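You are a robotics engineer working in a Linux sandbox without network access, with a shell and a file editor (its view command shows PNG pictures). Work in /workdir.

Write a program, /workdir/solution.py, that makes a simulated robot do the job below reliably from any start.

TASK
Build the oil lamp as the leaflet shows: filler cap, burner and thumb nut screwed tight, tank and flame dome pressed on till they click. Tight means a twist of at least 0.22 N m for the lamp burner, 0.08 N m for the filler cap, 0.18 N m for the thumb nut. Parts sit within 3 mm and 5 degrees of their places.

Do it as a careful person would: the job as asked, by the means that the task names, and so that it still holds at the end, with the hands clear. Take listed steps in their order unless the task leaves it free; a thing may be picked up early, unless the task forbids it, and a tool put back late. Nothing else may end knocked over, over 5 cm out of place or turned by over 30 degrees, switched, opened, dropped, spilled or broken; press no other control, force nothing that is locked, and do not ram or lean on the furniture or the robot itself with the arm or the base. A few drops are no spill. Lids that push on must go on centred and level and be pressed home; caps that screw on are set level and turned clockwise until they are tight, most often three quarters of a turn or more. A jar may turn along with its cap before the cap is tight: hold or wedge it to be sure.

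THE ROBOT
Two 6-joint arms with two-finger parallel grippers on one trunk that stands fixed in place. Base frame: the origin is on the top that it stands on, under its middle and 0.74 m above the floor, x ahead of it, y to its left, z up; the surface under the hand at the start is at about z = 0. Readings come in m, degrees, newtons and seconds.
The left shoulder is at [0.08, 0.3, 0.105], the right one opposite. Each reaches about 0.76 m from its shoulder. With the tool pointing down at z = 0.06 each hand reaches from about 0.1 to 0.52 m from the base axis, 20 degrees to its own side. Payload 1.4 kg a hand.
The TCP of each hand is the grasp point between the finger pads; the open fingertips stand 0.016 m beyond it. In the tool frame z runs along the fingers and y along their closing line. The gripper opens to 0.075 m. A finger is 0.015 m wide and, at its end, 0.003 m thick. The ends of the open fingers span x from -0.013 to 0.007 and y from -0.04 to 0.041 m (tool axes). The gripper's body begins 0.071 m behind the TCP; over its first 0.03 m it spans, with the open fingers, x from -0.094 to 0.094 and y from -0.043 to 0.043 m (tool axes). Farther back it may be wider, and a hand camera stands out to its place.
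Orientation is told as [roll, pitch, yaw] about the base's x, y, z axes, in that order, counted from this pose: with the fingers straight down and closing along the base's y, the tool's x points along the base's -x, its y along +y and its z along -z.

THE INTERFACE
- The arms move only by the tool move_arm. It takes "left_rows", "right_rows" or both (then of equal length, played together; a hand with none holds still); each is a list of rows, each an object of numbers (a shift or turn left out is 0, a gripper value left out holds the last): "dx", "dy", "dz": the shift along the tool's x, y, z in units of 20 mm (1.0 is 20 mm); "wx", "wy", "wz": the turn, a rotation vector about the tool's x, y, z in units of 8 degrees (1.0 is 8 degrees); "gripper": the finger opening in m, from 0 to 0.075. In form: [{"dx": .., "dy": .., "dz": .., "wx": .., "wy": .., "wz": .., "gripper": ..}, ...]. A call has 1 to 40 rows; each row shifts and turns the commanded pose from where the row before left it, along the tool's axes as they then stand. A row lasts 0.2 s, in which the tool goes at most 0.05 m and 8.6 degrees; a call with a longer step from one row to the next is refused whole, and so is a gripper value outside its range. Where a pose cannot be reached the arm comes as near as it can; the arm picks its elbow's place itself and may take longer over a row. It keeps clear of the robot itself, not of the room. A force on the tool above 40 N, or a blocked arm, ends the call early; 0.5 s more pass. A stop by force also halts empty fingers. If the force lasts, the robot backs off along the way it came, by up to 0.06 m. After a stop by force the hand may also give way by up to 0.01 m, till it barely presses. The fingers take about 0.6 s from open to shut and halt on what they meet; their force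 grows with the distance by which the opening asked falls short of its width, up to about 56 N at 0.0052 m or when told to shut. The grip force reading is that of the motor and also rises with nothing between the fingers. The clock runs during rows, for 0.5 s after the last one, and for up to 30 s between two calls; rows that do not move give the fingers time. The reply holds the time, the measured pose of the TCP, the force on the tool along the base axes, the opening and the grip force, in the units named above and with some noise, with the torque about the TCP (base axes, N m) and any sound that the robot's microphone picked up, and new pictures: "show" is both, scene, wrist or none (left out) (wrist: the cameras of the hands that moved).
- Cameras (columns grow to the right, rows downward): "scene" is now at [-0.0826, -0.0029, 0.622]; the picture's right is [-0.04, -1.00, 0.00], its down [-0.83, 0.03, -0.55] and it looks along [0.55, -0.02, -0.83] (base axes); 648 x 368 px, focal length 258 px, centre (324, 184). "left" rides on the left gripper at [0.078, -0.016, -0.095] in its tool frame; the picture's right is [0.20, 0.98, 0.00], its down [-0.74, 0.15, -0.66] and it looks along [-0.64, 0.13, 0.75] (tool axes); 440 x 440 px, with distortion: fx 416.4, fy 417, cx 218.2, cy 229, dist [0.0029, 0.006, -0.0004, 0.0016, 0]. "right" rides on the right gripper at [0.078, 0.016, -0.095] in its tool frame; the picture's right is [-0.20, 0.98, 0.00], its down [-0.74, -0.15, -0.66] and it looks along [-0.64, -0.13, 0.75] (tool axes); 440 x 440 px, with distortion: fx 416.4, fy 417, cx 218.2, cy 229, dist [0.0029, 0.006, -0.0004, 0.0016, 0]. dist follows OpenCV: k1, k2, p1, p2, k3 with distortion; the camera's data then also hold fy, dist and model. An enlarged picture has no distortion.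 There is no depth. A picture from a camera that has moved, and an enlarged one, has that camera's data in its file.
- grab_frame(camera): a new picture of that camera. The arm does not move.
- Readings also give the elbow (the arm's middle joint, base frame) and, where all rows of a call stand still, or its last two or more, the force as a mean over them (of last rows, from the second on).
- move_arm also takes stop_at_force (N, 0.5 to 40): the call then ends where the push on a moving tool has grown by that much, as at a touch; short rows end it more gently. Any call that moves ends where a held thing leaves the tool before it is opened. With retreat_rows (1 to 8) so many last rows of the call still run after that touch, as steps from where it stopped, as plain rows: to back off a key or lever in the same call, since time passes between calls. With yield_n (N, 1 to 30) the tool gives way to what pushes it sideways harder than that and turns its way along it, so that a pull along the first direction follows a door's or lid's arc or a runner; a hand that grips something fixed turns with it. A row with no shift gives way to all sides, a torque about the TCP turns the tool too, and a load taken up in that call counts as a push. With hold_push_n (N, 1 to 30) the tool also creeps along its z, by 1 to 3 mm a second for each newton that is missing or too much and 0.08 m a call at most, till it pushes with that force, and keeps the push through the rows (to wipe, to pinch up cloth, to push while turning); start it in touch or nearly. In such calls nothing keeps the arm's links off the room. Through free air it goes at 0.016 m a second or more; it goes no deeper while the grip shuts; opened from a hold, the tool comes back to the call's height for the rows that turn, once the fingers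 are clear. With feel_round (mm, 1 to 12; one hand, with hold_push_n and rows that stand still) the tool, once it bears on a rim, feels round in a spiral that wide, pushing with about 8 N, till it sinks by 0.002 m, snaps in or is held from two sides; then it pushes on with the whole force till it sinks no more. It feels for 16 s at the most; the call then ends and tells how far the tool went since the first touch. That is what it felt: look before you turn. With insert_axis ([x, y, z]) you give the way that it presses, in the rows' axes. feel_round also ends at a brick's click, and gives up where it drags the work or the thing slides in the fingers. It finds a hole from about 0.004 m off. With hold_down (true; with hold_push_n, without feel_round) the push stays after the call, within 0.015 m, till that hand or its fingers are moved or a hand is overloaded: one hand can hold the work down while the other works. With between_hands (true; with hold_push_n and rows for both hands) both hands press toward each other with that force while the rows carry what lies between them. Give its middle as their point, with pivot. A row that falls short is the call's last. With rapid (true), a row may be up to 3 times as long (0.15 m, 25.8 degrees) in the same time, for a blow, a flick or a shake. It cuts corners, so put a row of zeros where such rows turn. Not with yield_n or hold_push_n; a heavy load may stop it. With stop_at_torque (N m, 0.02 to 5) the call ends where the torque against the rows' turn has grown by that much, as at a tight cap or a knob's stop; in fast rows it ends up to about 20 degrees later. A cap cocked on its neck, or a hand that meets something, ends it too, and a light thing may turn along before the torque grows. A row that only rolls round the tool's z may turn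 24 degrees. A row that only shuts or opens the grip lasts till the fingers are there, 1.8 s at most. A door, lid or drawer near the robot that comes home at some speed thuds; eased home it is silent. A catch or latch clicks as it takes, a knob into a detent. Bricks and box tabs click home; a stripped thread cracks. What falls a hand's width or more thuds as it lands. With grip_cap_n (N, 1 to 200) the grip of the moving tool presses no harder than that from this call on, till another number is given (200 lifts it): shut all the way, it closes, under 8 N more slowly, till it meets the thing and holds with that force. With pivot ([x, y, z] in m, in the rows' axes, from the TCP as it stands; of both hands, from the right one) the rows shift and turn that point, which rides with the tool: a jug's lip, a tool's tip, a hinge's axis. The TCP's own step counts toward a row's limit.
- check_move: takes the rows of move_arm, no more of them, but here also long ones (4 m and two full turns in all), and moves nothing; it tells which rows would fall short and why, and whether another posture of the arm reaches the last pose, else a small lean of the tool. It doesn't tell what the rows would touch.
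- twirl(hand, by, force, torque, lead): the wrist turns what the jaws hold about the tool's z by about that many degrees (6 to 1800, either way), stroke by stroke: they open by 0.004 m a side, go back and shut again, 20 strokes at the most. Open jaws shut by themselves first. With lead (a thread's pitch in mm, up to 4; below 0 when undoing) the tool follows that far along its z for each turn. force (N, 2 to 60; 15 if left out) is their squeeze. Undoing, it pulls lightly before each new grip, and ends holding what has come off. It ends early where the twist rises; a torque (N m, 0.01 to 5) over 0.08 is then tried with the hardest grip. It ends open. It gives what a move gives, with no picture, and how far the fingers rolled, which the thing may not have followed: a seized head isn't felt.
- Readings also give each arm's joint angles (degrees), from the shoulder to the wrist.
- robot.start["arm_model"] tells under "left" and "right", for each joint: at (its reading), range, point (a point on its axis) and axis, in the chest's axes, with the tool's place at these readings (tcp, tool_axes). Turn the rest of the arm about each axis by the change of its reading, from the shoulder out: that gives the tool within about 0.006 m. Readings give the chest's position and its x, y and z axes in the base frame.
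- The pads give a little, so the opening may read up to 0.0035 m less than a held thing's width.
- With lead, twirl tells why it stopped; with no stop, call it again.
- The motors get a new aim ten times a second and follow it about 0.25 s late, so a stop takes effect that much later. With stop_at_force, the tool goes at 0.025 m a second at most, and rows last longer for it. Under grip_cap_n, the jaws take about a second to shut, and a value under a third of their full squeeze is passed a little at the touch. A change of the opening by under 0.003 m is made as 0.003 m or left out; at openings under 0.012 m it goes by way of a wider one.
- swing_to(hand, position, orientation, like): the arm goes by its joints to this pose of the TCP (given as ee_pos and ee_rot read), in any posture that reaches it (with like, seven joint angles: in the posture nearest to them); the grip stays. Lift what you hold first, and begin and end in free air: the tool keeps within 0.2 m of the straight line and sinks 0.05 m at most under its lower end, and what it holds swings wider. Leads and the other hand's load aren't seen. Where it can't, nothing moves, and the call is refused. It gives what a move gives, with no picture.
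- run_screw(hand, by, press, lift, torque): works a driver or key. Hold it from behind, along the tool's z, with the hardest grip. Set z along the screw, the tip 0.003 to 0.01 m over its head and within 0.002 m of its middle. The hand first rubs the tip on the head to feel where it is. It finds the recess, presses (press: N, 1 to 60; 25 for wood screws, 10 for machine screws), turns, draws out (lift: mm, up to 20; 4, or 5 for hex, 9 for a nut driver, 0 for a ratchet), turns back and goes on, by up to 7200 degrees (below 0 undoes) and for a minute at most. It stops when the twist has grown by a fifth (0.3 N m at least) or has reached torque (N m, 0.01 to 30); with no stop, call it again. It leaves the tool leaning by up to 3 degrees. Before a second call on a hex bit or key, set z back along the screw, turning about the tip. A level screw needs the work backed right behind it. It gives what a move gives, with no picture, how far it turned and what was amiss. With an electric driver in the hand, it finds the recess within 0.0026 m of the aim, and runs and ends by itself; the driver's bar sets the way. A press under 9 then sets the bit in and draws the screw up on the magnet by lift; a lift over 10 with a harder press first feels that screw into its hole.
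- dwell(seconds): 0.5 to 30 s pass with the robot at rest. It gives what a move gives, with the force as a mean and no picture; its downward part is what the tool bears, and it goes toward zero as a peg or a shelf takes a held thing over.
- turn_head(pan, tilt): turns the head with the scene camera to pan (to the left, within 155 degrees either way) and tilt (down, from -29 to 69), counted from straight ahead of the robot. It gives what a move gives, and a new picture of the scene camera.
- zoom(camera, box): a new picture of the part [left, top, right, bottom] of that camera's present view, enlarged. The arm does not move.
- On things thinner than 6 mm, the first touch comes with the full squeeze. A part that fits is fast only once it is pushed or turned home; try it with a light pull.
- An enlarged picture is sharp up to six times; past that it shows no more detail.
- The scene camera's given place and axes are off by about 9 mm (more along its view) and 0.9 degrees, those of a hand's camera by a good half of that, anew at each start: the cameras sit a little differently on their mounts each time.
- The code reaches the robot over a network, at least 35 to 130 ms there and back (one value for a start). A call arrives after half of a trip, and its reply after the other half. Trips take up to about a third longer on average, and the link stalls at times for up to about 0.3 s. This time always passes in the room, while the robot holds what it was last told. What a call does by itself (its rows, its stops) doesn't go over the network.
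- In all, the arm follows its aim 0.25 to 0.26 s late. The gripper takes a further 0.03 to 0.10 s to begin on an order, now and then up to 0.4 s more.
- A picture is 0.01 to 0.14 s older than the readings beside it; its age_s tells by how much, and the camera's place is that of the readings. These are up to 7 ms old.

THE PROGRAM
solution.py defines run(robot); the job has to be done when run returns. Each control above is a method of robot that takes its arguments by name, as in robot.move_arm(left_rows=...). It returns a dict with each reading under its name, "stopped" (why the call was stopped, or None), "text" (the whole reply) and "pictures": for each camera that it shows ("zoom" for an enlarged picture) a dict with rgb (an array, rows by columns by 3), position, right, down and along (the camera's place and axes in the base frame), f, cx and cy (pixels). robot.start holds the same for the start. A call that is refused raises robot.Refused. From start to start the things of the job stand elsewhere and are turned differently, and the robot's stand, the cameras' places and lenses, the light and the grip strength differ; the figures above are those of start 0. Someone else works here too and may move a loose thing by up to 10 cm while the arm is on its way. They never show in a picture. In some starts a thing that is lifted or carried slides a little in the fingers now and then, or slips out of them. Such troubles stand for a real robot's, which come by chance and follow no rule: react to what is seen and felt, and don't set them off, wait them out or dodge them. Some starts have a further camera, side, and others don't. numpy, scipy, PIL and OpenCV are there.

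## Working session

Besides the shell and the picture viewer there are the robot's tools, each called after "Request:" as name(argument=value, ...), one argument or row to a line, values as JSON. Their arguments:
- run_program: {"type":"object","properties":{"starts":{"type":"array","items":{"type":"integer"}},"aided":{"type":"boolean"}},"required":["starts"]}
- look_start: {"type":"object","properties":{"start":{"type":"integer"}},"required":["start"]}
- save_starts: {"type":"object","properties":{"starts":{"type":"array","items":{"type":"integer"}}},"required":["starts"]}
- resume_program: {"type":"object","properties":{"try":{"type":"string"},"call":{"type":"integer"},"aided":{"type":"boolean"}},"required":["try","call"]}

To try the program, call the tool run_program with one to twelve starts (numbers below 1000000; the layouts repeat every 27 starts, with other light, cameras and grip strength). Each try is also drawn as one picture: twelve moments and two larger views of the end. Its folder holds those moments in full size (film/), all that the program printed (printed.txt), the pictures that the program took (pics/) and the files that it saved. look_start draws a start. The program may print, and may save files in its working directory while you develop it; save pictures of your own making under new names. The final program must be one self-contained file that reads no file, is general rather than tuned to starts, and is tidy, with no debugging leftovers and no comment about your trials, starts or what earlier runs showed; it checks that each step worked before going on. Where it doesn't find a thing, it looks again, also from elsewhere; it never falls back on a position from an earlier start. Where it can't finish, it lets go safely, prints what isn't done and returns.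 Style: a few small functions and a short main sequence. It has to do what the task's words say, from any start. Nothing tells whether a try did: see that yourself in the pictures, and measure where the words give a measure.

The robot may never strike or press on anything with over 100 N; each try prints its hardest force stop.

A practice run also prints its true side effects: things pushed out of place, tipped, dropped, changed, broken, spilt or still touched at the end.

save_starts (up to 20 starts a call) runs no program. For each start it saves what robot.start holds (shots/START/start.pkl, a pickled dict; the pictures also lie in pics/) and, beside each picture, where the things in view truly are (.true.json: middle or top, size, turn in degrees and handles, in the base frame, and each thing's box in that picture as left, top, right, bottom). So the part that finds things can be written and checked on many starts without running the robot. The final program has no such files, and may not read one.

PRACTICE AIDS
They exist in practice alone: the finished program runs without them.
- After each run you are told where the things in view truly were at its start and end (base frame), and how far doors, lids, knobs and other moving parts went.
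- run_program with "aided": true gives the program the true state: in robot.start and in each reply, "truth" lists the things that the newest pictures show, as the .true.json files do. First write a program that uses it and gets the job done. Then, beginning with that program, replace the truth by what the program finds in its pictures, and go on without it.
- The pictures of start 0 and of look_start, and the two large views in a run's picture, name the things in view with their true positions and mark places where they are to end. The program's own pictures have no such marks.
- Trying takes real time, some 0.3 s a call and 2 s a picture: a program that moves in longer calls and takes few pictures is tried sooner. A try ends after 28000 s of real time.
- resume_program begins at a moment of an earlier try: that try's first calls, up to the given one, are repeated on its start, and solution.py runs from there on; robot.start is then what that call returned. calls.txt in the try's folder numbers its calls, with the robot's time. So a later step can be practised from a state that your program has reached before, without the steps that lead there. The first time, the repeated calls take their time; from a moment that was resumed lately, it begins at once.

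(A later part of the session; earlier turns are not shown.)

```bash
cd /workdir; cat src/b_things.py; cat dev/har.py; cat dev/resurvey.py
```

```text
from a_geometry import *


# ---------------------------------------------------------------- the things

Step = collections.namedtuple("Step", "host seat clear entry catch play focus view twist")
STEPS = {  # the seat on the host; heights over it where the part is clear, enters and is caught; side play;
    # the height and the radius to be watched (all in mm); the twist that makes it tight (N m)
    "tank": Step("stand", (0, -32, 10), 30, 14, 9, 1.0, 14, 130, 0),
    "cap": Step("tank", (46, 0, 50), 25, 10, 6.5, 0.8, 10, 45, 0.08),
    "washer": Step("tank", (-16, 0, 50), 30, 16, 2.5, 1.0, 16, 55, 0),
    "burner": Step("tank", (-16, 0, 53.5), 28, 12.5, 8, 0.8, 12, 55, 0.22),
    "wick": Step("burner", (0, 0, -49.7), 106, 94, 7, 1.0, 94, 45, 0),
    "collar": Step("burner", (0, 0, 18), 46, 6, 2, 0.45, 6, 60, 0),
    "dome": Step("burner", (0, 0, 24), 40, 10, 7, 0.6, 10, 50, 0),
    "reflector": Step("stand", (-16, 61, 151), 72, 60, 2.5, 0.6, 60, 90, 0),
    "nut": Step("stand", (-16, 61, 199), 26, 12, 9, 0.6, 0, 55, 0.18),
    "chimney": Step("collar", (0, 0, 4), 52, 16, 3, 1.0, 45, 95, 0),
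}
TABLE_TINT = np.array([0.12, -0.13, 4.95])
COLOURS = {  # ranges of log red/green, log green/blue and log brightness, relative to the table's
    "black": ((-0.15, -0.06), (0.1, 0.22), (-1.5, -0.55)),
    "green": ((-1.0, -0.5), (0.25, 0.6), (-1.0, 0.0)),
    "red": ((0.6, 1.3), (0.05, 0.32), (-1.0, -0.1)),
    "brass": ((0.08, 0.35), (0.7, 1.7), (-1.3, 0.1)),
    "copper": ((0.33, 0.65), (0.28, 0.65), (-1.2, -0.1)),
    "cork": ((0.09, 0.18), (0.45, 0.6), (-0.6, 0.1)),
    "wood": ((-0.04, 0.04), (0.34, 0.46), (-0.6, 0.15)),
    "white": ((-0.12, -0.04), (0.16, 0.28), (-0.1, 0.6)),
    "glass": ((-0.13, -0.055), (0.025, 0.1), (-0.45, -0.05)),
    "table": ((-0.02, 0.02), (-0.03, 0.04), (-0.7, 0.3)),
}


class Thing:
    """A part, a fixture, a hand or a camera, posed in its parent's frame."""

    def __init__(self, name, mesh=None, colour=None, blocks=()):
        self.name, self.mesh, self.colour, self.blocks = name, mesh, colour, list(blocks)
        self.parent = self.local = self.slot = self.q = self.table = self.lens = None
        self.mounted = self.handled = False

    def known(self):
        return self.q is not None or (self.local is not None and (self.parent is None or self.parent.known()))

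    def in_lamp(self):
        return self.name == "stand" or (self.parent is not None and self.parent.in_lamp())


def block(xs, ys, zs, T=np.eye(4), rounded=False):
    """A box (mm) that the arms keep clear of."""
    low, high = np.array([xs, ys, zs], float).T * MM
    return T @ shift(*(low + high) / 2), (high - low) / 2, rounded


def drum(radius, zs, x=0, y=0, T=np.eye(4)):
    """An upright cylinder (mm) that the arms keep clear of."""
    return block((x - radius, x + radius), (y - radius, y + radius), zs, T, True)


def make_stand():
    def clip(T, half, out):
        return placed(T, loft([(z, -half, half, out + lead, out + 3) for z, lead in ((5, 0), (18, 0), (23.5, 2.9))]))

    bay = shift(0, -32)
    clips = [clip(bay @ turn(2, a) @ shift(x), 12, 29.8) for a in (0, 180) for x in (-42, 42)]
    clips += [clip(bay @ turn(2, a), 16.8, 66.1) for a in (90, 270)]
    post = lathe([(0, 5), (7, 5), (7, 151), (4, 151), (4, 197.4), (2.9, 199.2), (0, 199.2)], (-16, 61, 0), 4)
    stud = lathe([(0, 190), (2.95, 190), (2.95, 210), (2, 211), (0, 211)], (-16, 61, 0), 16)
    return Thing("stand", Mesh(box((-81, 81), (-79, 79), (0, 10), 1.5), post, stud, *clips), "black",
                 [block((-81, 81), (-79, 79), (0, 10)), block((-69, 69), (-62, -2), (10, 23.5)),
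                  block((-23, -9), (54, 68), (10, 151)), block((-20, -12), (57, 65), (151, 211))])


def make_tank():
    neck = lathe([(7.7, 40), (16.9, 40), (16.9, 64.2), (15.1, 66), (7.7, 66)], (-16, 0, 0))
    filler = lathe([(5.4, 40), (7.7, 40), (7.7, 59), (6.6, 60), (5.4, 60)], (46, 0, 0), 24)
    return Thing("tank", Mesh(box((-65, 65), (-29, 29), (0, 49.9), 3.5), neck, filler), "green",
                 [block((-65, 65), (-29, 29), (0, 50)), drum(17, (50, 66), -16), drum(8, (50, 60), 46)])


DISH = turn(0, 90) @ shift(0, -0.0069)
SLEEVE = [lathe([(4.25, 0), (7.75, 0), (7.75, 48.1), (4.25, 48.1)], sides=4), box((-6, 6), (-29.6, -7), (0.1, 3.4))]


def make_reflector():
    facing = turn(0, 90)
    dish = lathe([(0, 29.3), (25, 31.1), (50, 36.5), (50, 37.6), (25, 32.2), (0, 30.4)], (0, -6.9, 0), 24)
    return Thing("reflector", Mesh(*SLEEVE, placed(facing, dish)), "mirror",
                 [block((-8, 8), (-8, 8), (0, 48)), drum(50, (35, 38), T=DISH), drum(35, (29, 35), T=DISH)])


def make_rack():
    socket = lathe([(5.5, 5), (13, 5), (13, 38.5), (5.5, 38.5)], sides=20)
    peg = lathe([(0, 5), (7, 5), (7, 69), (3.9, 69), (3.9, 98), (0, 98)], (-80, 25, 0), 4)
    rails = [((x - 2, x + 2), (-17, 17), (5, 18)) for x in (50, 90)]
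    board = ((-124, 114), (-43, 43), (0, 8))
    return Thing("rack", Mesh(box(*board, 1.5), socket, peg, *(box(*rail) for rail in rails)), "wood",
                 [block(*board), drum(13, (8, 38.5)), block((-87, -73), (18, 32), (8, 98)), *(block(*r) for r in rails)])


def make_leaflet():
    sheet = hull([(x, y + dy, z) for x in (-210, 210) for y, z in ((-95, 1.5), (55.5, 262)) for dy in (0, 1)])
    leaning = shift(0, -0.096) @ turn(0, -30)
    return Thing("leaflet", Mesh(sheet, box((-210, 210), (-94, 95), (0, 1))), "white",
                 [block((-210, 210), (0, 80), (0, 305), leaning), block((-210, 210), (-10, 100), (0, 150))])


def make_trunk():
    drums = [(55, (0, 15), 0, 0), (42, (0, 700), -12, 0), (60, (0, 150), 60, 300), (60, (0, 150), 60, -300)]
    solids = [lathe([(0, 0), (r, 0), (r, min(top, 300)), (0, min(top, 300))], (x, y, 0), 12) for r, (_, top), x, y in drums]
    return Thing("trunk", Mesh(*solids), "black", [drum(r + 5, *rest) for r, *rest in drums])


def make_plates():
    plates = [((22, 98), (y - 100, y + 100), (0, 6)) for y in (-300, 300)]
    return Thing("base plates", Mesh(*(box(*plate) for plate in plates)), "black", [block(*plate) for plate in plates])


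def make_round(name, colour, profile, *drums, sides=36):
    return Thing(name, Mesh(lathe(profile, sides=sides)), colour, [drum(r, (z0, z1)) for r, z0, z1 in drums])


def make_things():
    return [
        make_stand(), make_tank(), make_rack(), make_leaflet(),
        make_round("cap", "red", [(0, 11), (8, 11), (8, 0), (12.4, 0), (12.4, 10.9), (12.2, 10.9), (12.2, 13.1),
                                  (12, 13.8), (11.5, 14.3), (10.8, 14.5), (0, 14.5)], (12.5, 0, 15)),
        make_round("washer", "cork", [(17.75, 0), (25, 0), (25, 3.5), (17.75, 3.5)], (25, 0, 3.5)),
        make_round("burner", "brass", [(0, 0), (22, 0), (22, 18), (16, 18), (16, 24), (13, 24), (13, 33), (12, 34),
                                       (8, 34), (8, 44), (6.75, 44), (5.5, 38), (5.5, 20), (0, 20)],
                   (22, 0, 18), (16, 18, 24), (13, 24, 34), (8, 34, 44)),
        make_round("wick", "white", [(0, 0), (3, 0), (4.55, 3), (4.55, 101), (3, 104), (0, 104)], (4.5, 0, 104), sides=16),
        make_round("collar", "brass", [(16.6, 0), (29, 0), (29, 19.1), (28.1, 19.6), (26.2, 16), (26.2, 4), (16.6, 4)],
                   (29, 0, 20)),
        make_round("dome", "copper", [(7, 0), (18, 0), (18, 25), (15.2, 34), (9.05, 39.2), (7, 38.15)], (18, 0, 39)),
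        make_round("nut", "brass", [(3.3, 0), (7.5, 0), (7.5, 4.2), (12.8, 4.2), (12.8, 14), (3.3, 14)], (13, 0, 14)),
        make_round("chimney", "glass", [(0, 0), (25.4, 0), (25.4, 25.5), (33.2, 43.5), (36, 60.5), (32.6, 78.3),
                                        (22.5, 104.8), (19.9, 119.5), (19.9, 160), (0, 160)],
                   (26, 0, 28), (36, 28, 85), (30, 85, 100), (23, 100, 115), (20, 115, 160)),
        make_reflector(),
    ]


FINGER = [(-62, -70, 5.9, 1.8, 24.9), (-54.3, -66.6, 6.4, 3.3, 24.9), (-42, -55.7, 6.4, 2.55, 19.8),
          (-12.2, -29.2, 6.4, 0.75, 7.4), (6.1, -13.1, 6.2, 0, 4.2), (16, -4.9, 5.5, 0.2, 2.9)]


def finger_mesh(gap):
    """Both fingers; only their outer part has edges true enough to be fitted."""
    half = gap / MM / 2
    mesh = Mesh(loft([(z, x0, x1, half + y0, half + y1) for z, x0, x1, y0, y1 in FINGER]),
                loft([(z, x0, x1, -half - y1, -half - y0) for z, x0, x1, y0, y1 in FINGER]))
    mesh.real = mesh.points[mesh.edges, 2].min(1) > -0.045
    return mesh


FINGER_BALLS = np.array([(x, y, z, r) for z, y, r, xs in (
    (13, 1.5, 3, (3, -3)), (5, 2, 3.5, (3, -4, -10)), (-3, 2.5, 4, (2, -8, -17)), (-12, 4, 5, (1, -11, -24)),
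    (-25, 7, 8, (-1, -17, -33)), (-41, 11, 10, (-4, -25, -46)), (-59, 14, 12, (-6, -32, -58, -84))) for x in xs]) * MM
BODY_BALLS = np.array([(x, y, -92, 23) for x in (-72, -44, -16) for y in (-24, 24)]
                      + [(-44, 0, z, 38) for z in (-125, -160)]) * MM
STALK_BALLS = np.array([(82, 16, -102, 23), (55, 11, -112, 12), (30, 7, -120, 12), (5, 3, -128, 12)]) * MM
LINK_BALLS = [(1, 2, 0.5, 45), (1, 2, 0.75, 45), (2, 3, 0, 60), (2, 3, 0.25, 55), (2, 3, 0.5, 50), (2, 3, 0.75, 50),
              (3, 4, 0, 55), (3, 4, 1, 45)]


def hand_balls(hand, gap):
    """Balls (x, y, z, radius) that cover the gripper and its camera, in the tool's frame."""
    finger = FINGER_BALLS + (0, gap / 2, 0, 0)
    return np.vstack([finger, finger * (1, -1, 1, 1), BODY_BALLS, STALK_BALLS * (1, SIDE[hand], 1, 1)])


def arm_balls(hand, q, balls):
    """Those balls, and others along the arm's links and round its wrist motor, in the base frame."""
    T, joints, axes = chain(hand, q)
    links = [(*joints[a] + share * (joints[b] - joints[a]), r * MM) for a, b, share, r in LINK_BALLS]
    motor = [(*joints[i] - 0.06 * SIDE[hand] * axes[4], 0.04) for i in (3, 4)]
    return np.vstack([np.c_[carry(T, balls[:, :3]), balls[:, 3]], motor, links])
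"""dev harness: tracing, checkpoints"""
import sys,time,pickle,os,glob,re
sys.path[:0]=['/workdir/src','/workdir/dev']
import importlib
import f_job,e_shop,d_arm,c_vision
from f_job import *
try:
    import g_mount
    from g_mount import *
except ImportError: pass
from PIL import Image
np.set_printoptions(precision=1,suppress=True,linewidth=200)
TN={'leaflet':'leaflet','stand':'lamp stand','tank':'oil tank','rack':'lamp wick','reflector':'tin reflector','cap':'filler cap','washer':'cork washer','burner':'lamp burner','wick':'lamp wick','collar':'chimney collar','dome':'flame dome','nut':'thumb nut','chimney':'glass chimney'}
class S: n=0;f=None;shop=None;truth={};t0=time.time();pics=0;last=None;sim=0;save=True;raw=False
def T(*a):
    if S.f is None: S.f=open('trace.txt','a',buffering=1)
    print(*a,file=S.f)
def extra(r):
    return re.sub(r'stops so far[^|]*|; the commanded pose (is )?now[^|]*| \((left|right) hand\)|the force on the tool changed by as much as was asked','',' | '.join(l for l in r['text'].split('\n') if l.strip() and not l.startswith(('left_','right_','chest','head pan','truth','time:')) and 'joints allow' not in l and 'pics/' not in l))[:400]
class Proxy:
    def __init__(s,robot): s.r=robot;s.start=robot.start;s.Refused=robot.Refused
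    def __getattr__(s,name):
        if name.startswith('__') or name=='r': raise AttributeError(name)
        def f(**kw):
            r=getattr(s.r,name)(**kw);S.n+=1;S.last=r
            for t in r.get('truth',[]) or []: S.truth[t['name']]=t
            if name in('zoom','check_move'): return r
            h='left' if 'left_rows' in kw or kw.get('hand')=='left' else 'right';rows=kw.get(h+'_rows',[]);S.sim=r.get('time',0)
            o={k:(np.round(v,3).tolist() if not isinstance(v,(bool,str)) else v) for k,v in kw.items() if not k.endswith('rows')}
            T('#%d t%.0f %s %s n%d'%(S.n,S.sim,name.replace('move_arm',''),h[0].upper(),len(rows)),o or '','p',np.array(r[h+'_ee_pos'])*1e3,'F',np.array(r.get(h+'_mean force',r[h+'_wrist_force'])),'M',np.round(r[h+'_torque'],2).tolist(),'g%.1f/%.0f'%(r[h+'_finger_gap']*1e3,r[h+'_grasp_force']),extra(r))
            return r
        return f
def draw(w,pic,things,rgb,k=1):
    im=np.asarray(rgb).astype(np.uint8).copy()
    for t,ok in things:
        if not t.known(): continue
        P,n=w.edge_points(pic,t,160);uv=pic.pixels(carry(w.seen_from(pic.camera,t),P))
        for u in np.round(uv).astype(int): im[u[1]-1:u[1]+1,u[0]-1:u[0]+1]=(0,255,255) if ok else (255,0,0)
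    return im
_zoom=Shop.zoom
def zoom(s,*a):
    d=_zoom(s,*a);S.data=d;return d
Shop.zoom=zoom
_fit=Shop.fit;FITS=[]
def fit(s,pic,th,*a):
    S.pic=pic;b=s.world.seen_from(pic.camera,th);q=_fit(s,pic,th,*a);a=s.world.seen_from(pic.camera,th)
    if q: FITS.append((th,'%s %.2f/%.1f'%(th.name.split()[-1],q,1e3*length(carry(a,th.mesh.centre)-carry(b,th.mesh.centre)))))
    return q
Shop.fit=fit
_look=Shop.look
def look(s,cam,point,radius,things=()):
    FITS.clear()
    if S.raw: pre=pickle.dumps(s.world)
    seen=_look(s,cam,point,radius,things);pic=S.pic;miss=[t for t in things if t not in seen]
    T('  #%d look %s:'%(S.n,cam.name[0].upper()),', '.join(f for _,f in FITS),'MISS '+' '.join(t.name for t in miss) if miss else '')
    if S.save: Image.fromarray(draw(s.world,pic,[(t,1) for t in seen]+[(t,0) for t in miss],S.data['rgb'])).save('v%03d.jpg'%S.n,quality=88)
    if S.raw or (miss and things and things[-1] in miss): pickle.dump((pre if S.raw else pickle.dumps(s.world),cam.name,S.data,[t.name for t in things]),open('raw%03d.pkl'%S.n,'wb'))
    return seen
Shop.look=look
_survey=Shop.survey;_over=Shop.overview
def overview(s,*a,**k):
    S.ov=_over(s,*a,**k);return S.ov
Shop.overview=overview
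def survey(s,*a,**k):
    try: return _survey(s,*a,**k)
    finally:
        S.pic=None
        if getattr(S,'ov',None) is not None:
            Image.fromarray(draw(s.world,S.ov,[(t,1) for t in s.things.values()],S.ov.rgb)).save('v%03d_survey.jpg'%S.n,quality=85);S.ov=None
        T('  survey',report(s))
Shop.survey=survey
_find=Shop.find
def find(s,pic,th,*a,**k):
    t=time.time();r=_find(s,pic,th,*a,**k);FINDS.append(th.name)
    S.pic=None
    if not r or S.n>23 or time.time()-t>6: T('  find',th.name,r,'%.1fs'%(time.time()-t))
    return r
Shop.find=find
def report(s,only=None):
    o=[]
    for n,t in s.things.items():
        if only and n not in only or t.mounted: continue
        if not t.known(): o.append(n+' ?');continue
        P=s.world.pose(t);c=carry(P,t.mesh.centre);tr=S.truth.get(TN[n])
        o.append('%s %s'%(n,np.round((c-(tr['centre'] if tr and n not in('rack','leaflet') else 0))*1e3).astype(int).tolist())+(' L%d'%lean(P) if lean(P)>3 else ''))
    return '; '.join(o).replace(', ',',')
def traced(mod,name,show=lambda *a,**k:''):
    f=getattr(mod,name)
    def g(*a,**k):
        T('>',name,*[x.name for x in a if hasattr(x,'name')],*[ch(x) for x in a if isinstance(x,Choice)],'(real %.0fs)'%(time.time()-S.t0));return f(*a,**k)
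    for m in (f_job,sys.modules.get('g_mount'),sys.modules[__name__]):
        if m and hasattr(m,name): setattr(m,name,g)
for n in('take','lay_down','let_go','slide_on','set_aside'): traced(f_job,n)
for n in('mount','recover','recheck'): traced(g_mount,n)
traced(f_job,'unload');traced(g_mount,'make_room')
def gprint(*a):
    T('!!',getattr(S,'part',''),*a)
    if a and isinstance(a[0],Exception) and not isinstance(a[0],Trouble):
        import traceback;T('!! Error\n'+'\n'.join(l[:160] for l in traceback.format_exc().split('\n') if '^^' not in l and 'har.py' not in l and "T('>'" not in l)[-900:])
g_mount.print=gprint
_bear=Shop.take_bearings
def take_bearings(s,pic):
    x=s.world.x;data=S.data;ok=_bear(s,pic);w=s.world;sv=w.x,w.P;FITS.clear()
    seen=[(t,s.fit(pic,t)) for t in s.things.values() if t.known() and t.name!='leaflet'];w.x,w.P=sv
    T('  #%d bearings'%S.n,pic.camera.name,ok,', '.join(f for _,f in FITS))
    pic.camera.name=='scene' or Image.fromarray(draw(w,pic,seen,data['rgb'])).save('v%03d.jpg'%S.n,quality=88)
    if S.raw: pickle.dump((pickle.dumps(w),pic.camera.name,data,[]),open('raw%03d.pkl'%S.n,'wb'))
    return ok
Shop.take_bearings=take_bearings
_follow=Arm.follow
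def follow(s,path,*a,**k):
    q0=s.hand.q;r=_follow(s,path,*a,**k)
    if S.joints: T('     dq',np.round(s.readings(path[-1])-q0,2).tolist(),'err',np.round(s.hand.q-s.readings(path[-1]),2).tolist(),s.way.astype(int).tolist())
    return r
Arm.follow=follow;S.joints=False
def rel(job):
    X=inverse(job.shop.seat_of(job.part))@job.world.pose(job.part);w=job.world
    tr=S.truth.get(TN[job.part.name]);th=S.truth.get(TN[job.host.name])
    e=''
    if tr and th and job.host.name!='stand':
        d=carry(w.pose(job.part),job.part.mesh.centre)-carry(w.pose(job.host),job.host.mesh.centre)-np.subtract(tr['centre'],th['centre']);e='err %s ttilt %s'%(d*1e3,tr.get('tilt'))
    return 'rel %s lean %.1f yaw %.0f %s'%(X[:3,3]*1e3,lean(X),heading(X[:,0]),e)
def traced_m(name):
    f=getattr(Mounting,name)
    def g(s,*a,**k):
        r=f(s,*a,**k);T('  <',name,*[round(x,1) for x in a if np.isscalar(x)],rel(s));return r
    setattr(Mounting,name,g)
for n in('measure','push','finish'): traced_m(n)
def traced_s(name):
    f=getattr(Screwing,name)
    def g(s,*a,**k):
        r=f(s,*a,**k);tr=S.truth.get(TN[s.part.name]);T('  <',name,a,r and (r[0],round(r[1])),'level %.2f'%s.level,'off %.1f %.1f %.1f'%off_seat(s.shop,s.part),'true z %.1f yaw %.0f'%(tr['centre'][2]*1e3,tr['yaw']) if tr else '');return r
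    setattr(Screwing,name,g)
for n in('stroke','regrip'): traced_s(n)
def checkpoint(shop,tag,**kw):
    r=shop.robot;shop.robot=None
    pickle.dump((shop,S.n,S.truth,kw),open('cp_%s.pkl'%tag,'wb'));shop.robot=r;T('== checkpoint',tag,'call',S.n)
def restore(robot,run,tag):
    shop,S.n,S.truth,kw=pickle.load(open('/workdir/runs/%s/cp_%s.pkl'%(run,tag),'rb'));shop.robot=Proxy(robot)
    for n,t in shop.things.items():
        new={x.name:x for x in make_things()}[n];t.mesh,t.blocks=new.mesh,new.blocks
    return shop
def calib(shop):
    for a in shop.arms:
        x=shop.world.x;sd=np.sqrt(np.diag(shop.world.P))
        T('  calib',a.name,np.degrees(x[a.hand.slot][:6]).round(2).tolist(),'sd',np.degrees(sd[a.hand.slot][:6]).round(2).tolist(),'cam',np.degrees(x[a.camera.slot][:3]).round(2).tolist(),(x[a.camera.slot][3:]*1e3).round(1).tolist())
def ch(c): return 'w%.0f f%d t%d a%d'%(c.grip.width,[i for i,f in enumerate(c.grip.frames) if f is c.frame or np.allclose(f,c.frame)][0],c.tilt,c.askew)
_rec=g_mount.recover
def recover(shop):
    r=shop.robot;shop.robot=None;pickle.dump((shop,dict(S.truth)),open('trouble%03d.pkl'%S.n,'wb'));shop.robot=r
    return _rec(shop)
g_mount.recover=recover
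_review=Shop.review
def review(s,pic,*a,**k):
    data=S.data;w=pickle.dumps(s.world) if pic.camera.name!='scene' else None;n=len(FINDS);gone=_review(s,pic,*a,**k)
    if len(FINDS)>n and w:
        T('  #%d review'%S.n,'gone',[t.name for t in gone],report(s,FINDS[n:]))
        Image.fromarray(draw(s.world,pic,[(t,1) for t in s.in_view()],data['rgb'])).save('v%03d_review.jpg'%S.n,quality=88)
        pickle.dump((w,pic.camera.name,data,dict(S.truth)),open('review%03d.pkl'%S.n,'wb'))
    return gone
Shop.review=review;FINDS=[]
_adm=f_job.admitted
def admitted(shop,arm,choice,tool,spare):
    r=_adm(shop,arm,choice,tool,spare);T('  ask',arm.name[0],ch(choice),spare,r);return r
f_job.admitted=admitted
_route=Arm.admits
def admits(s,path):
    r=_route(s,path)
    if not r and sys._getframe(1).f_code.co_name=='route': T('  route refused',s.name,S.last['text'][:200].replace('\n',' | ') if S.last else '')
    return r
Arm.admits=admits
"""a recorded survey served again: resurvey(run, trouble_n) -> shop, picture (after bearings)"""
from replay import *
def resurvey(run,n):
    shop,_=pickle.load(open('/workdir/runs/%s/trouble%03d.pkl'%(run,n),'rb'))
    files=sorted((f[:-4] for f in glob.glob('/workdir/runs/%s/pics/*.png'%run)),key=lambda f:int(f.split('/')[-1].split('_')[0]))
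    i=next(j for j,f in enumerate(files) if f.endswith('scene') and int(f.split('/')[-1].split('_')[0])>=n);it=iter(files[i:])
    class R: zoom=lambda **k:{'pictures':{'zoom':load(next(it))}}
    shop.robot=R;shop.call=lambda *a,**k:{'pictures':{'scene':load(next(it))}}
    for a in shop.arms:
        a.hand.q=a.readings(PARKED.copy())
        if a.load: shop.world.hand_over(a.load,None,doubt(5,5,3,3));a.load.local=None;a.load=None
    shop.park=lambda *a:None
    pic=shop.overview(0,55);shop.take_bearings(pic)
    return shop,pic
```

```bash
cd /workdir; cat src/f_job.py
```

```text
from e_shop import *


# ---------------------------------------------------------------- taking and laying down

Grip = collections.namedtuple("Grip", "frames width bite tilt force askews cost under firm", defaults=((0,), 0, 0, True))
Choice = collections.namedtuple("Choice", "grip frame tilt askew")


def across(*points, yaws=range(0, 360, 15)):
    """Frames at these points (mm) for the pads to bear on, closing along their y axes."""
    return [shift(*np.multiply(point, MM)) @ turn(2, yaw) for point in points for yaw in yaws]


RIM = [DISH @ turn(2, angle) @ shift(0.042, 0, 0.0353) @ turn(1, 78) @ turn(2, yaw)
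       for angle in range(0, 360, 30) for yaw in (90, -90)]
ASKEW = (0, -10, 10, -20, 20)
GRIPS = {  # where the pads bear, the width there and how far they reach down (mm), best tilt, squeeze (N)
    "stand": [Grip(across((42, -32, 19), (-42, -32, 19), yaws=(0, 180)), 65.6, 10, 0, 200)],
    "tank": [Grip(across((0, 0, 34), yaws=(0, 180)), 58, 22, 0, 200, ASKEW)],
    "cap": [Grip(across((0, 0, 9)), 24.8, 11, 10, 30)],
    "washer": [Grip(across((0, 0, 1.75)), 50, 9, 0, 25, under=6), Grip(across((0, 0, 2.4)), 50, 2.8, 0, 25, cost=8)],
    "burner": [Grip(across((0, 0, 12)), 44, 14, 10, 30)],
    "wick": [Grip(across((0, 0, 98)), 9.1, 7, 25, 15),
             Grip(across((0, 0, 52), (0, 0, 15), yaws=range(0, 360, 30)), 9.1, 7, 90, 15, cost=12, firm=False)],
    "collar": [Grip(across((0, 0, 12)), 58, 13, 15, 45)],
    "dome": [Grip(across((0, 0, 21.5)), 36, 9, 15, 200)],
    "reflector": [Grip(across((0, 0, 39), yaws=(90, -90)), 15.5, 16, 60, 200, ASKEW),
                  Grip(across((0, 0, 45), yaws=(90, -90)), 15.5, 16, 60, 200, ASKEW, 1.5),
                  Grip(RIM, 5.8, 10, 0, 200, ASKEW, 9, firm=False)],
    "nut": [Grip(across((0, 0, 9.5)), 25.6, 10, 30, 45)],
    "chimney": [Grip(across((0, 0, 141)), 39.8, 26, 42, 30),
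                Grip(across((0, 0, 14), yaws=range(0, 360, 30)), 50.8, 14, 100, 40, cost=12, firm=False)],
}
PAD = np.array([(x, 0, z) for z in np.arange(-12, 16.1, 0.5) for x in np.arange(-30, 6.1, 0.5)
                if x > np.interp(z, *np.array(FINGER)[:, :2].T)]) * MM
BACK = shift(z=-0.06)
SQUAT = ("cap", "burner", "collar", "dome", "nut")
SLENDER = ("wick", "reflector")
CLICKING = ("tank", "dome")
SPINS = np.arange(0, 360, 5)
NOWHERE = np.zeros((0, 3))


def lifted(part, tool):
    return shift(z=0.042 if part.name == "wick" else 0.02) @ tool


def opening(grip, spare=22):
    return min(OPEN, (grip.width + spare) * MM)


def tilted(T, choice):
    return T @ choice.frame @ turn(1, -choice.tilt) @ turn(0, choice.askew)


def grasp_pose(part, T, choice):
    """The tool's pose for holding the part, which is at T."""
    tool = tilted(T, choice) @ DOWN
    heights = PAD @ tool[2, :3]
    bite = min(choice.grip.bite * MM, 1.35 * (tool[2, 3] - carry(T, part.mesh.points)[:, 2].min()) + choice.grip.under * MM)
    return tool @ shift(*-PAD[heights < heights.min() + bite].mean(0))


def squeezed(part, held, choice):
    """The part's pose in the hand once the pads have centred it."""
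    point = choice.frame[:3, 3]
    normal = choice.frame[:3, 1] if part.name in ANGULAR else unit(held[1, :3] * (1, 1, 0))
    lever = np.cross(held[:3, :3] @ normal, (0, 1, 0))
    out = nudged(held, np.r_[unit(lever) * np.arcsin(min(length(lever), 1)), 0, 0, 0])
    out[:3, 3] += carry(held, point) * (1, 0, 1) - carry(out, point)
    return out


def touching(shop, part, T):
    """The table, the part and whatever it touches at T."""
    obstacles = Obstacles(shop.world, shop.world.placed())
    gaps = obstacles.gaps(carry(T, part.mesh.samples(200))).min(1)
    return {None, part, *(owner for owner, gap in zip(obstacles.owners, gaps) if gap < 5 * MM)}


def above_table(grip, tool):
    """Whether the gripper stays above the table with its tool at that pose."""
    balls = hand_balls("left", opening(grip))
    heights = carry(tool, balls[:, :3])[:, 2] - balls[:, 3]
    return heights.min() > -MM and heights[2 * len(FINGER_BALLS):].min() > 4 * MM


def choices(part, T):
    """Grasps in which the fingers meet nothing of the part but what they grip; each with its cost."""
    own = Obstacles(None, [part])
    for grip in GRIPS[part.name]:
        thin = grip.frames is RIM
        shut = hand_balls("left", opening(grip, 12 if thin else 3))[:2 * len(FINGER_BALLS)]
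        for choice in itertools.product([grip], grip.frames, range(-45, 46, 15) if thin else range(-160, 161, 5), grip.askews):
            choice = Choice(*choice)
            _, sideways, upward, _ = tilted(T, choice)[2]
            if upward > (0.05 if part.name == "chimney" else 0.45) and (thin or abs(sideways) < 0.45):
                tool = grasp_pose(part, T, choice)
                held = squeezed(part, inverse(tool) @ T, choice)
                if above_table(grip, tool) and np.min(own.gaps(carry(inverse(held), shut[:, :3]))[1:] - shut[:, 3]) > -MM:
                    cost = grip.cost + abs(choice.tilt - grip.tilt) / 5 + abs(choice.askew) / 3 + 10 * abs(sideways) * (not thin)
                    yield cost + 30 * max(0.45 - upward, 0), choice, tool, held


def grasp_options(shop, part, but):
    """All grasps that clear the things round the part, best first, with how near they come to the robot's body."""
    T, trunk, options = shop.world.pose(part), shop.world.things["trunk"], []
    near, grasps = touching(shop, part, T), list(choices(part, T))
    for arm, grip in itertools.product(shop.arms, GRIPS[part.name]):
        room = Room(arm, opening(grip), near, [arm.other, trunk, *but])
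        body = Room(arm, opening(grip), [None], [arm.other, *(thing for thing in shop.world.placed() if thing is not trunk)])
        shut = Room(arm, opening(grip, 0), [None], [arm.other, trunk, part, *but])
        for cost, choice, tool, held in grasps:
            ease = room.ease(tool, tool @ BACK, lifted(part, tool)) if choice.grip is grip else 0
            ease = min(ease, shut.ease(tool, scale=0.5)) if ease > 0 and grip.under else ease
            if ease > 0:
                cramped = max(25 - min(body.clearance(joints_for(arm.name, pose)) for pose in (tool, tool @ BACK)) / MM, 0)
                tried = sum(np.exp(-length(between(tool, old) * (2, 2, 2, 30, 30, 30)) ** 2)
                            for other, old in shop.grasps if other is arm)
                options.append((ease - cost - 6 * tried - cramped / 4, arm, choice, held, tool, cramped, tried))
    return sorted(options, key=lambda option: -option[0])


def takings(shop, part, but=()):
    """Ways to take the part, best first: the merit, the arm, the choice of grasp and the part's pose in the hand.

    Grasps close to the robot's body are asked about, and the closest count only where there is no other.
    """
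    options, kept = grasp_options(shop, part, but), []
    for closest, spare in ((21, 0.008), (55, 0.006), (55, 0)):
        kept, asked = [], 0
        for *option, tool, cramped, tried in options:
            asked += 0 < cramped < closest
            if not cramped or (cramped < closest and len(kept) < 15 and asked < 80 and admitted(shop, *option[1:3], tool, spare)):
                kept.append((option, tried))
        if any(tried < 0.5 for _, tried in kept):
            break
    return [option for option, _ in kept]


def admitted(shop, arm, choice, tool, spare):
    """Asks the robot about a grasp that is reached from the front, with so much to spare all round."""
    shop.park(*shop.arms)
    if abs(arm.gap - opening(choice.grip)) > 4 * MM:
        arm.grip(opening(choice.grip))
    poses = [shift(*aside) @ tool @ shift(z=-back) for back in (0.06, 0.03, 0) for aside in spare * corners((-1, 1), (-1, 1), [-0.4])]
    path = [joints_for(arm.name, T) for T in poses]
    front = path[0] * (0.7, 1, 1, 1, 1, 1)
    return np.isfinite(path).all() and arm.admits([*np.linspace(arm.joints(), front, 4)[1:], *np.linspace(front, path[0], 4)[1:], *path])


def lamp_room(shop, arm, part, but=()):
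    return Room(arm, opening(GRIPS[part.name][0], 12), shop.lamp(), [arm.other, part, *but], loaded=False)


def drop_of(held):
    """How far the fingertips reach below a part that is held so (mm)."""
    tips = carry(inverse(held), corners(FINGER[-1][1:3], [0], FINGER[-1][:1]) * MM)
    return max(-tips[:, 2].min() / MM, 0)


def mountings(shop, room, part, held):
    """The merit of mounting a part that is held so, and the tool's best pose for it with the part in its seat."""
    step, seat = STEPS[part.name], shop.seat_of(part) @ shift(z=1.3 * drop_of(held) * MM)
    tools = [seat @ turn(2, spin) @ inverse(held) for spin in ([0] if part.name in ANGULAR else SPINS)]
    eases = np.array([room.ease(tool, tool @ shift(z=-0.035), shift(z=step.clear * MM) @ tool) for tool in tools])
    if step.twist:
        eases += sum(np.cumprod([np.roll(eases > 4, way * k) for k in range(1, 13)], axis=0).sum(0) for way in (1, -1)) / 3
    eases += 0.3 * (np.maximum(np.roll(eases, 2), 0) + np.maximum(np.roll(eases, -2), 0))
    return eases.max(), tools[eases.argmax()]


def fit_to_mount(part, choice, held):
    """Whether a grasp is firm enough for mounting, and upright enough for pressing or screwing."""
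    return choice.grip.firm and -held[2, 2] > (0.85 if part.name in CLICKING else 0.55 if STEPS[part.name].twist else -1)


def sight_part(shop, arm, part):
    """Looks at a loose part from close by; if it is not where it should be, it is searched for round there."""
    middle = carry(shop.world.pose(part), part.mesh.centre)
    things = [thing for thing in shop.lamp() if thing.name == "tank" and part.name == "stand"] + [part]
    if not set(things) & set(shop.look(arm.camera, middle, part.mesh.radius + 0.03, things)):
        picture = shop.close_up(arm.camera, middle, 1.0)
        shop.lose(part)
        shop.explain(picture)
        shop.find(picture, part, middle * (1, 1, 0))
        raise Trouble(f"the {part.name} is not where it was")


def grips(arm):
    width = arm.choice.grip.width
    return width - 4.5 < arm.gap / MM < width / np.cos(np.radians(arm.choice.askew)) + 2.5


def check_grip(arm):
    if not grips(arm):
        raise Trouble(f"the {arm.name} hand has no proper grip")


def take(shop, part, arm, choice):
    """Closes in on the part, looking twice on the way, and grips it."""
    world = shop.world

    def goal():
        return grasp_pose(part, world.pose(part), choice)

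    arm.choice = choice
    shop.grasps.append((arm, goal()))
    shop.park(arm.other)
    arm.grip(opening(choice.grip))
    arm.travel(joints_for(arm.name, goal() @ BACK))
    sight_part(shop, arm, part)
    arm.glide(goal() @ shift(z=-0.03))
    sight_part(shop, arm, part)
    arm.settle(goal() @ shift(z=-0.02), 1.5 * MM)
    arm.glide(goal() @ shift(z=-0.002), stop_at_force=15)
    arm.settle(goal(), 0.8 * MM)
    arm.grip(0, choice.grip.force)
    check_grip(arm)
    world.put(part, squeezed(part, world.seen_from(arm.hand, part), choice), doubt(1.5, 1.5, 0.7, 0.7), arm.hand)
    arm.load, arm.mishaps, part.handled = part, 0, True


def lift(shop, arm):
    arm.glide(lifted(arm.load, arm.pose()))
    sight_load(shop, arm)


def let_go(shop, arm, parent=None, spare=12):
    """Opens the fingers and draws them back."""
    part, arm.load = arm.load, None
    shop.world.hand_over(part, parent, doubt(1.5, 1.5, 1.5, 1.5))
    arm.grip(opening(arm.choice.grip, spare))
    arm.move(arm.within_reach(arm.pose() @ shift(z=-0.035)))


def free_spots(shop, part, avoid):
    """Spots on the table with room round them for the part and a hand."""
    spots = grid(0.025, (0.1, 0.66), (-0.7, 0.7))
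    low, high = shop.top.edges
    on = carry(inverse(shop.world.pose(shop.top)), spots)[:, :2]
    spots = spots[np.all((on > low + 0.1) & (on < high - 0.1), axis=1)]
    obstacles = Obstacles(shop.world, [thing for thing in shop.world.placed() if thing is not part])
    room = np.minimum(obstacles.gaps(spots + 0.01 * UP)[1:].min(0), cdist(spots, avoid).min(1, initial=1))
    room -= length(part.mesh.points[:, :2]).max()
    return spots[room > 0.025], room[room > 0.025]


def layings(shop, part, avoid):
    """Spots and turns for laying the part down so that it is easy to take again: the best first, and some of the rest."""
    here, options = shop.world.pose(part)[:3, 3], []
    bases = [base_of(name) for name in (SIDE if part.name != "reflector" else ["left"])]
    for spot, space in zip(*free_spots(shop, part, avoid)):
        base = min(bases, key=lambda base: length(spot - base))
        cost = 10 * abs(length((spot - base)[:2]) - 0.33) + 3 * length(spot - here) - 20 * min(space, 0.07)
        cost += 8 * max(abs(spot[1]) - 0.45, 0) + 0.1 * min(len(shop.grasps), 8) * RANDOM.random()
        yaw = heading(spot - base) - (90 if part.name != "tank" else 180 * (base[1] < 0))
        options += [(cost + abs(turned) / 100, spot, yaw + turned) for turned in range(-150, 181, 30)]
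    options = [option[1:] for option in sorted(options, key=lambda option: option[0])]
    return options[:400] + options[400::11]


def rests_for(part):
    """The ways in which the part may come to lie, each with the tilt and roll at which it is let go."""
    leans = {UPRIGHT: (0, 15, 30), LYING: (0, 15)} if part.name in SQUAT else {}
    if part.name in SLENDER:
        leans = {RESTS[part.name][0]: (0, -20, -40)}
    return [(rest, (rest[0] + more, rest[1])) for rest in RESTS[part.name] for more in leans.get(rest, [0])]


def holding(part, tilt, choice, held):
    """The spin of a held part that lets the hand lay it down with that tilt, and the tool's pose on it; or None."""
    T = resting(part, tilt, 0)
    spin = turn(2, (heading(T[2]) - heading(-held[2])) * (part.name not in ANGULAR))
    grasp = spin @ inverse(held)
    return (spin, grasp) if (T @ grasp)[2, 2] < -0.05 and above_table(choice.grip, T @ grasp) else None


def onward_grasps(shop, part, rest):
    """The arms and grasps (tool poses on the part) that get it from that rest to its usual one, or straight to its seat."""
    usual = [tilt for other, tilt in rests_for(part) if other == RESTS[part.name][0] != rest]
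    due = part is shop.wanted and part.name in ANGULAR and stand_placed(shop, part)
    rooms, grasps = [lamp_room(shop, arm, part) for arm in shop.arms], []
    for _, choice, _, held in sorted(choices(part, resting(part, rest, 0)), key=lambda grasp: grasp[0]) if usual or due else []:
        if any(holding(part, tilt, choice, held) for tilt in usual):
            grasps += [(arm, inverse(held)) for arm in shop.arms]
        elif due and fit_to_mount(part, choice, held):
            grasps += [(room.arm, inverse(held)) for room in rooms if mountings(shop, room, part, held)[0] > 5]
    return grasps[::len(grasps) // 60 * 2 + 1]


def reachable_layings(shop, part, ways, avoid):
    """Poses on the table that these ways of holding can reach, each with its way and how well it leads on (0 to 1)."""
    rooms = {arm: Room(arm, opening(GRIPS[part.name][0]), [None], [arm.other, part], loaded=False) for arm in shop.arms}

    def reaches(arm, tool, least=6):
        return rooms[arm].ease(tool, tool @ BACK, lifted(part, tool)) > least

    for rest, tilt in rests_for(part):
        able = [(arm, choice, *hold) for _, arm, choice, held in ways for hold in [holding(part, tilt, choice, held)] if hold]
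        onward = onward_grasps(shop, part, rest) if able else []
        settled = rest == RESTS[part.name][0] and not onward
        for spot, yaw in layings(shop, part, avoid) if able else []:
            T, landed = (shift(*spot) @ resting(part, way, yaw) for way in (tilt, rest))
            way = next((way for way in able[:30] if reaches(way[0], T @ way[3], 9 if tilt == UPRIGHT else 6)), None)
            if way:
                yield settled + sum(reaches(arm, landed @ grasp, 8) for arm, grasp in onward) / 5, T @ way[2], *way[:2]
                if not onward:
                    break


def find_laying(shop, part, ways, avoid=NOWHERE):
    """The best pose on the table that one of these ways of holding the part can reach, and that way."""
    options = []
    for promise, *laying in reachable_layings(shop, part, ways, avoid):
        if promise >= 1:
            return laying
        options.append((promise + 0.3 * RANDOM.random(), laying))
    if not options:
        raise Trouble(f"no way to move the {part.name}")
    return max(options, key=lambda option: option[0])[1]


def set_aside(shop, part, avoid=NOWHERE):
    """Moves a loose part to a better place on the table."""
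    T, arm, choice = find_laying(shop, part, takings(shop, part), avoid)
    take(shop, part, arm, choice)
    lift(shop, arm)
    lay_down(shop, arm, T)


def unload(shop, arm):
    """Lays down what the arm holds."""
    lay_down(shop, arm, find_laying(shop, arm.load, [(0, arm, arm.choice, shop.world.seen_from(arm.hand, arm.load))])[0])


def loose_near(shop, point, part):
    """The loose parts round a point other than this one, the nearest first."""
    loose = [thing for thing in shop.in_view() if thing.name in GRIPS and not thing.in_lamp() and thing is not part]
    gaps = [length((shop.world.pose(thing)[:3, 3] - point)[:2]) for thing in loose]
    return [loose[i] for i in np.argsort(gaps) if gaps[i] < 0.22]


def lay_down(shop, arm, T):
    world, part = shop.world, arm.load

    def goal(height):
        held = world.seen_from(arm.hand, part)
        return shift(z=height) @ (T if part.name in ANGULAR else spun_like(T, planned @ held)) @ inverse(held)

    planned = T @ inverse(world.seen_from(arm.hand, part))
    arm.travel(joints_for(arm.name, goal(0.04)))
    sight_load(shop, arm)
    arm.glide(goal(0.015))
    arm.settle(goal(0.012), 2 * MM)
    arm.follow(arm.line(goal(-0.003), 0.003), stop_at_force=8)
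    arm.relax()
    let_go(shop, arm, spare=22)
    world.put(part, T, doubt_lying(part, T))
    sight_part(shop, arm, part)


def sight_load(shop, arm):
    """Measures how the part sits in the hand, where it may have slid or swung round."""
    world, part = shop.world, arm.load
    check_grip(arm)
    if part in shop.look(arm.camera, arm.pose()[:3, 3], 0.03 + part.mesh.radius, [part]):
        return
    picture, held = shop.close_up(arm.camera, arm.pose()[:3, 3], 1.0), world.seen_from(arm.hand, part)
    pivot, options = shift(*carry(held, arm.choice.frame[:3, 3])), [(LEAST_MERIT.get(part.colour, 0.3), held)]
    for angle in range(-90, 91, 15):
        saved = world.x.copy(), world.P.copy()
        world.put(part, pivot @ turn(1, angle) @ inverse(pivot) @ held, SLIDES[1], arm.hand)
        options.append((world.fit(picture, part, 0.2) * world.colour_share(picture, part), world.seen_from(arm.hand, part)))
        world.x, world.P = saved
    world.put(part, max(options, key=lambda option: option[0])[1], SLIDES[1], arm.hand)


# ---------------------------------------------------------------- the stand's place

BERTHS = {"chimney": 0.06, "rack": 0.01}
PLATE = np.array([p for p in corners(np.linspace(-81, 81, 21), np.linspace(-79, 79, 21), [8]) if abs(p[:2]).max() > 78]) * MM


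def slide_path(start, goal, delay, bow):
    """Poses of the stand on a bowed way from start to goal; it begins to turn after a share of that way."""
    step, times = between(start, goal), np.linspace(0, 1 + delay, 24)
    aside = 4 * bow * np.cross(UP, unit(step[3:]))
    return [nudged(start, np.r_[step[:3] * turned, (step[3:] + aside * (1 - gone)) * gone])
            for turned, gone in zip(np.maximum(times - delay, 0), np.minimum(times, 1))]


def misplacement(spot):
    """How far a spot lies outside those where the lamp leaves each arm room to work and to watch the other."""
    left, right = (length((spot - base_of(name))[:2]) for name in SIDE)
    return max(abs(left - 0.4) - 0.08, abs(right - 0.37) - 0.07, 0.2 - spot[0], (spot[0] - 0.3) / 2)


def stand_placed(shop, part):
    """Whether the stand is where both arms can work on the lamp; that matters most for the reflector."""
    if not shop.things["stand"].known():
        return False
    T, strict = shop.world.pose(shop.things["stand"]), part.name in ("tank", "reflector")
    turned = abs(wrapped(heading(T[:, 0]) - heading(T[:3, 3] - base_of("left")) + 62))
    return misplacement(T[:3, 3]) < shop.allowance + (0.02 if strict else 0.05) and turned < (15 if strict else 23)


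def in_the_way(obstacles, path):
    """The things that the stand would meet on a path or crowd at its end."""
    gaps = np.array([obstacles.gaps(carry(T, PLATE)).min(1) for T in path])
    berth = np.array([BERTHS.get(owner and owner.name, 0) for owner in obstacles.owners])
    hit = (gaps.min(0) < np.minimum(0.015 + berth, gaps[0] - 0.002)) | (gaps[-1] < 0.025 + 1.3 * berth * (berth > 0.02))
    return list(dict.fromkeys(owner for owner, blocked in zip(obstacles.owners[1:], hit[1:]) if blocked))


def plan_slide(shop):
    """The path to a place where both arms can work on the lamp, and the parts that lie in the way."""
    start, best = shop.world.pose(shop.things["stand"]), (np.inf,)
    obstacles = Obstacles(shop.world, [thing for thing in shop.world.placed() if not thing.in_lamp()])
    for spot in sorted(grid(0.02, (0.15, 0.42), (-0.2, 0.17)), key=misplacement):
        goal = shift(*spot) @ turn(2, heading(spot - base_of("left")) - 62)
        for delay, bow in itertools.product((0, 0.5, 1), (0, -0.04, 0.04, -0.08, 0.08)):
            cost = 14 * length(spot - (0.26, 0, 0)) + 400 * max(misplacement(spot), 0) + 0.1 * delay + 5 * abs(bow)
            if cost < best[0]:
                path = slide_path(start, goal, delay, bow)
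                blockers = in_the_way(obstacles, path)
                cost += sum(1 if thing.name in GRIPS and thing.name not in ("wick", "washer") else 60 for thing in blockers)
                best = min(best, (cost, path, [thing for thing in blockers if thing.name in GRIPS]), key=lambda plan: plan[0])
    return best[1:]


def slide_on(shop, path):
    """Drags the stand by a pair of its clips as far along the path as one grasp allows."""
    world, stand, options = shop.world, shop.things["stand"], []
    for _, arm, choice, held in takings(shop, stand)[:60]:
        room, count = Room(arm, OPEN, [None], [arm.other, *shop.lamp()]), 0
        lamp = Obstacles(world, shop.lamp())
        for T in path:
            tool = T @ inverse(held)
            if room.ease(tool, tool @ BACK) < 4:
                break
            links = arm_balls(arm.name, joints_for(arm.name, tool), BODY_BALLS)
            if np.min(lamp.gaps(carry(path[0] @ inverse(T), links[:, :3])) - links[:, 3]) < 0.012:
                break
            count += 1
        options.append((count - len(options) / 20, count, arm, choice))
    if not options or max(count for _, count, _, _ in options) < 3:
        raise Trouble("no way to move the stand")
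    _, count, arm, choice = max(options, key=lambda option: option[0])
    take(shop, stand, arm, choice)
    grasp = world.seen_from(stand, arm.hand)
    tools = [shift(z=0.004 * (0 < i < count - 1)) @ path[i] @ grasp for i in range(count)]
    reply = arm.follow([joints_for(arm.name, T) for a, b in zip(tools, tools[1:]) for T in straight(a, b)], stop_at_force=25)
    arm.relax()
    let_go(shop, arm)
    T = world.pose(stand)
    world.put(stand, shift(*T[:2, 3]) @ turn(2, heading(T[:, 0])), doubt(0.1, 5, 8, 0.2))
    sight_part(shop, arm, stand)
    if reply["stopped"]:
        raise Trouble("the stand did not slide all the way")
    return path[count - 1:]
```

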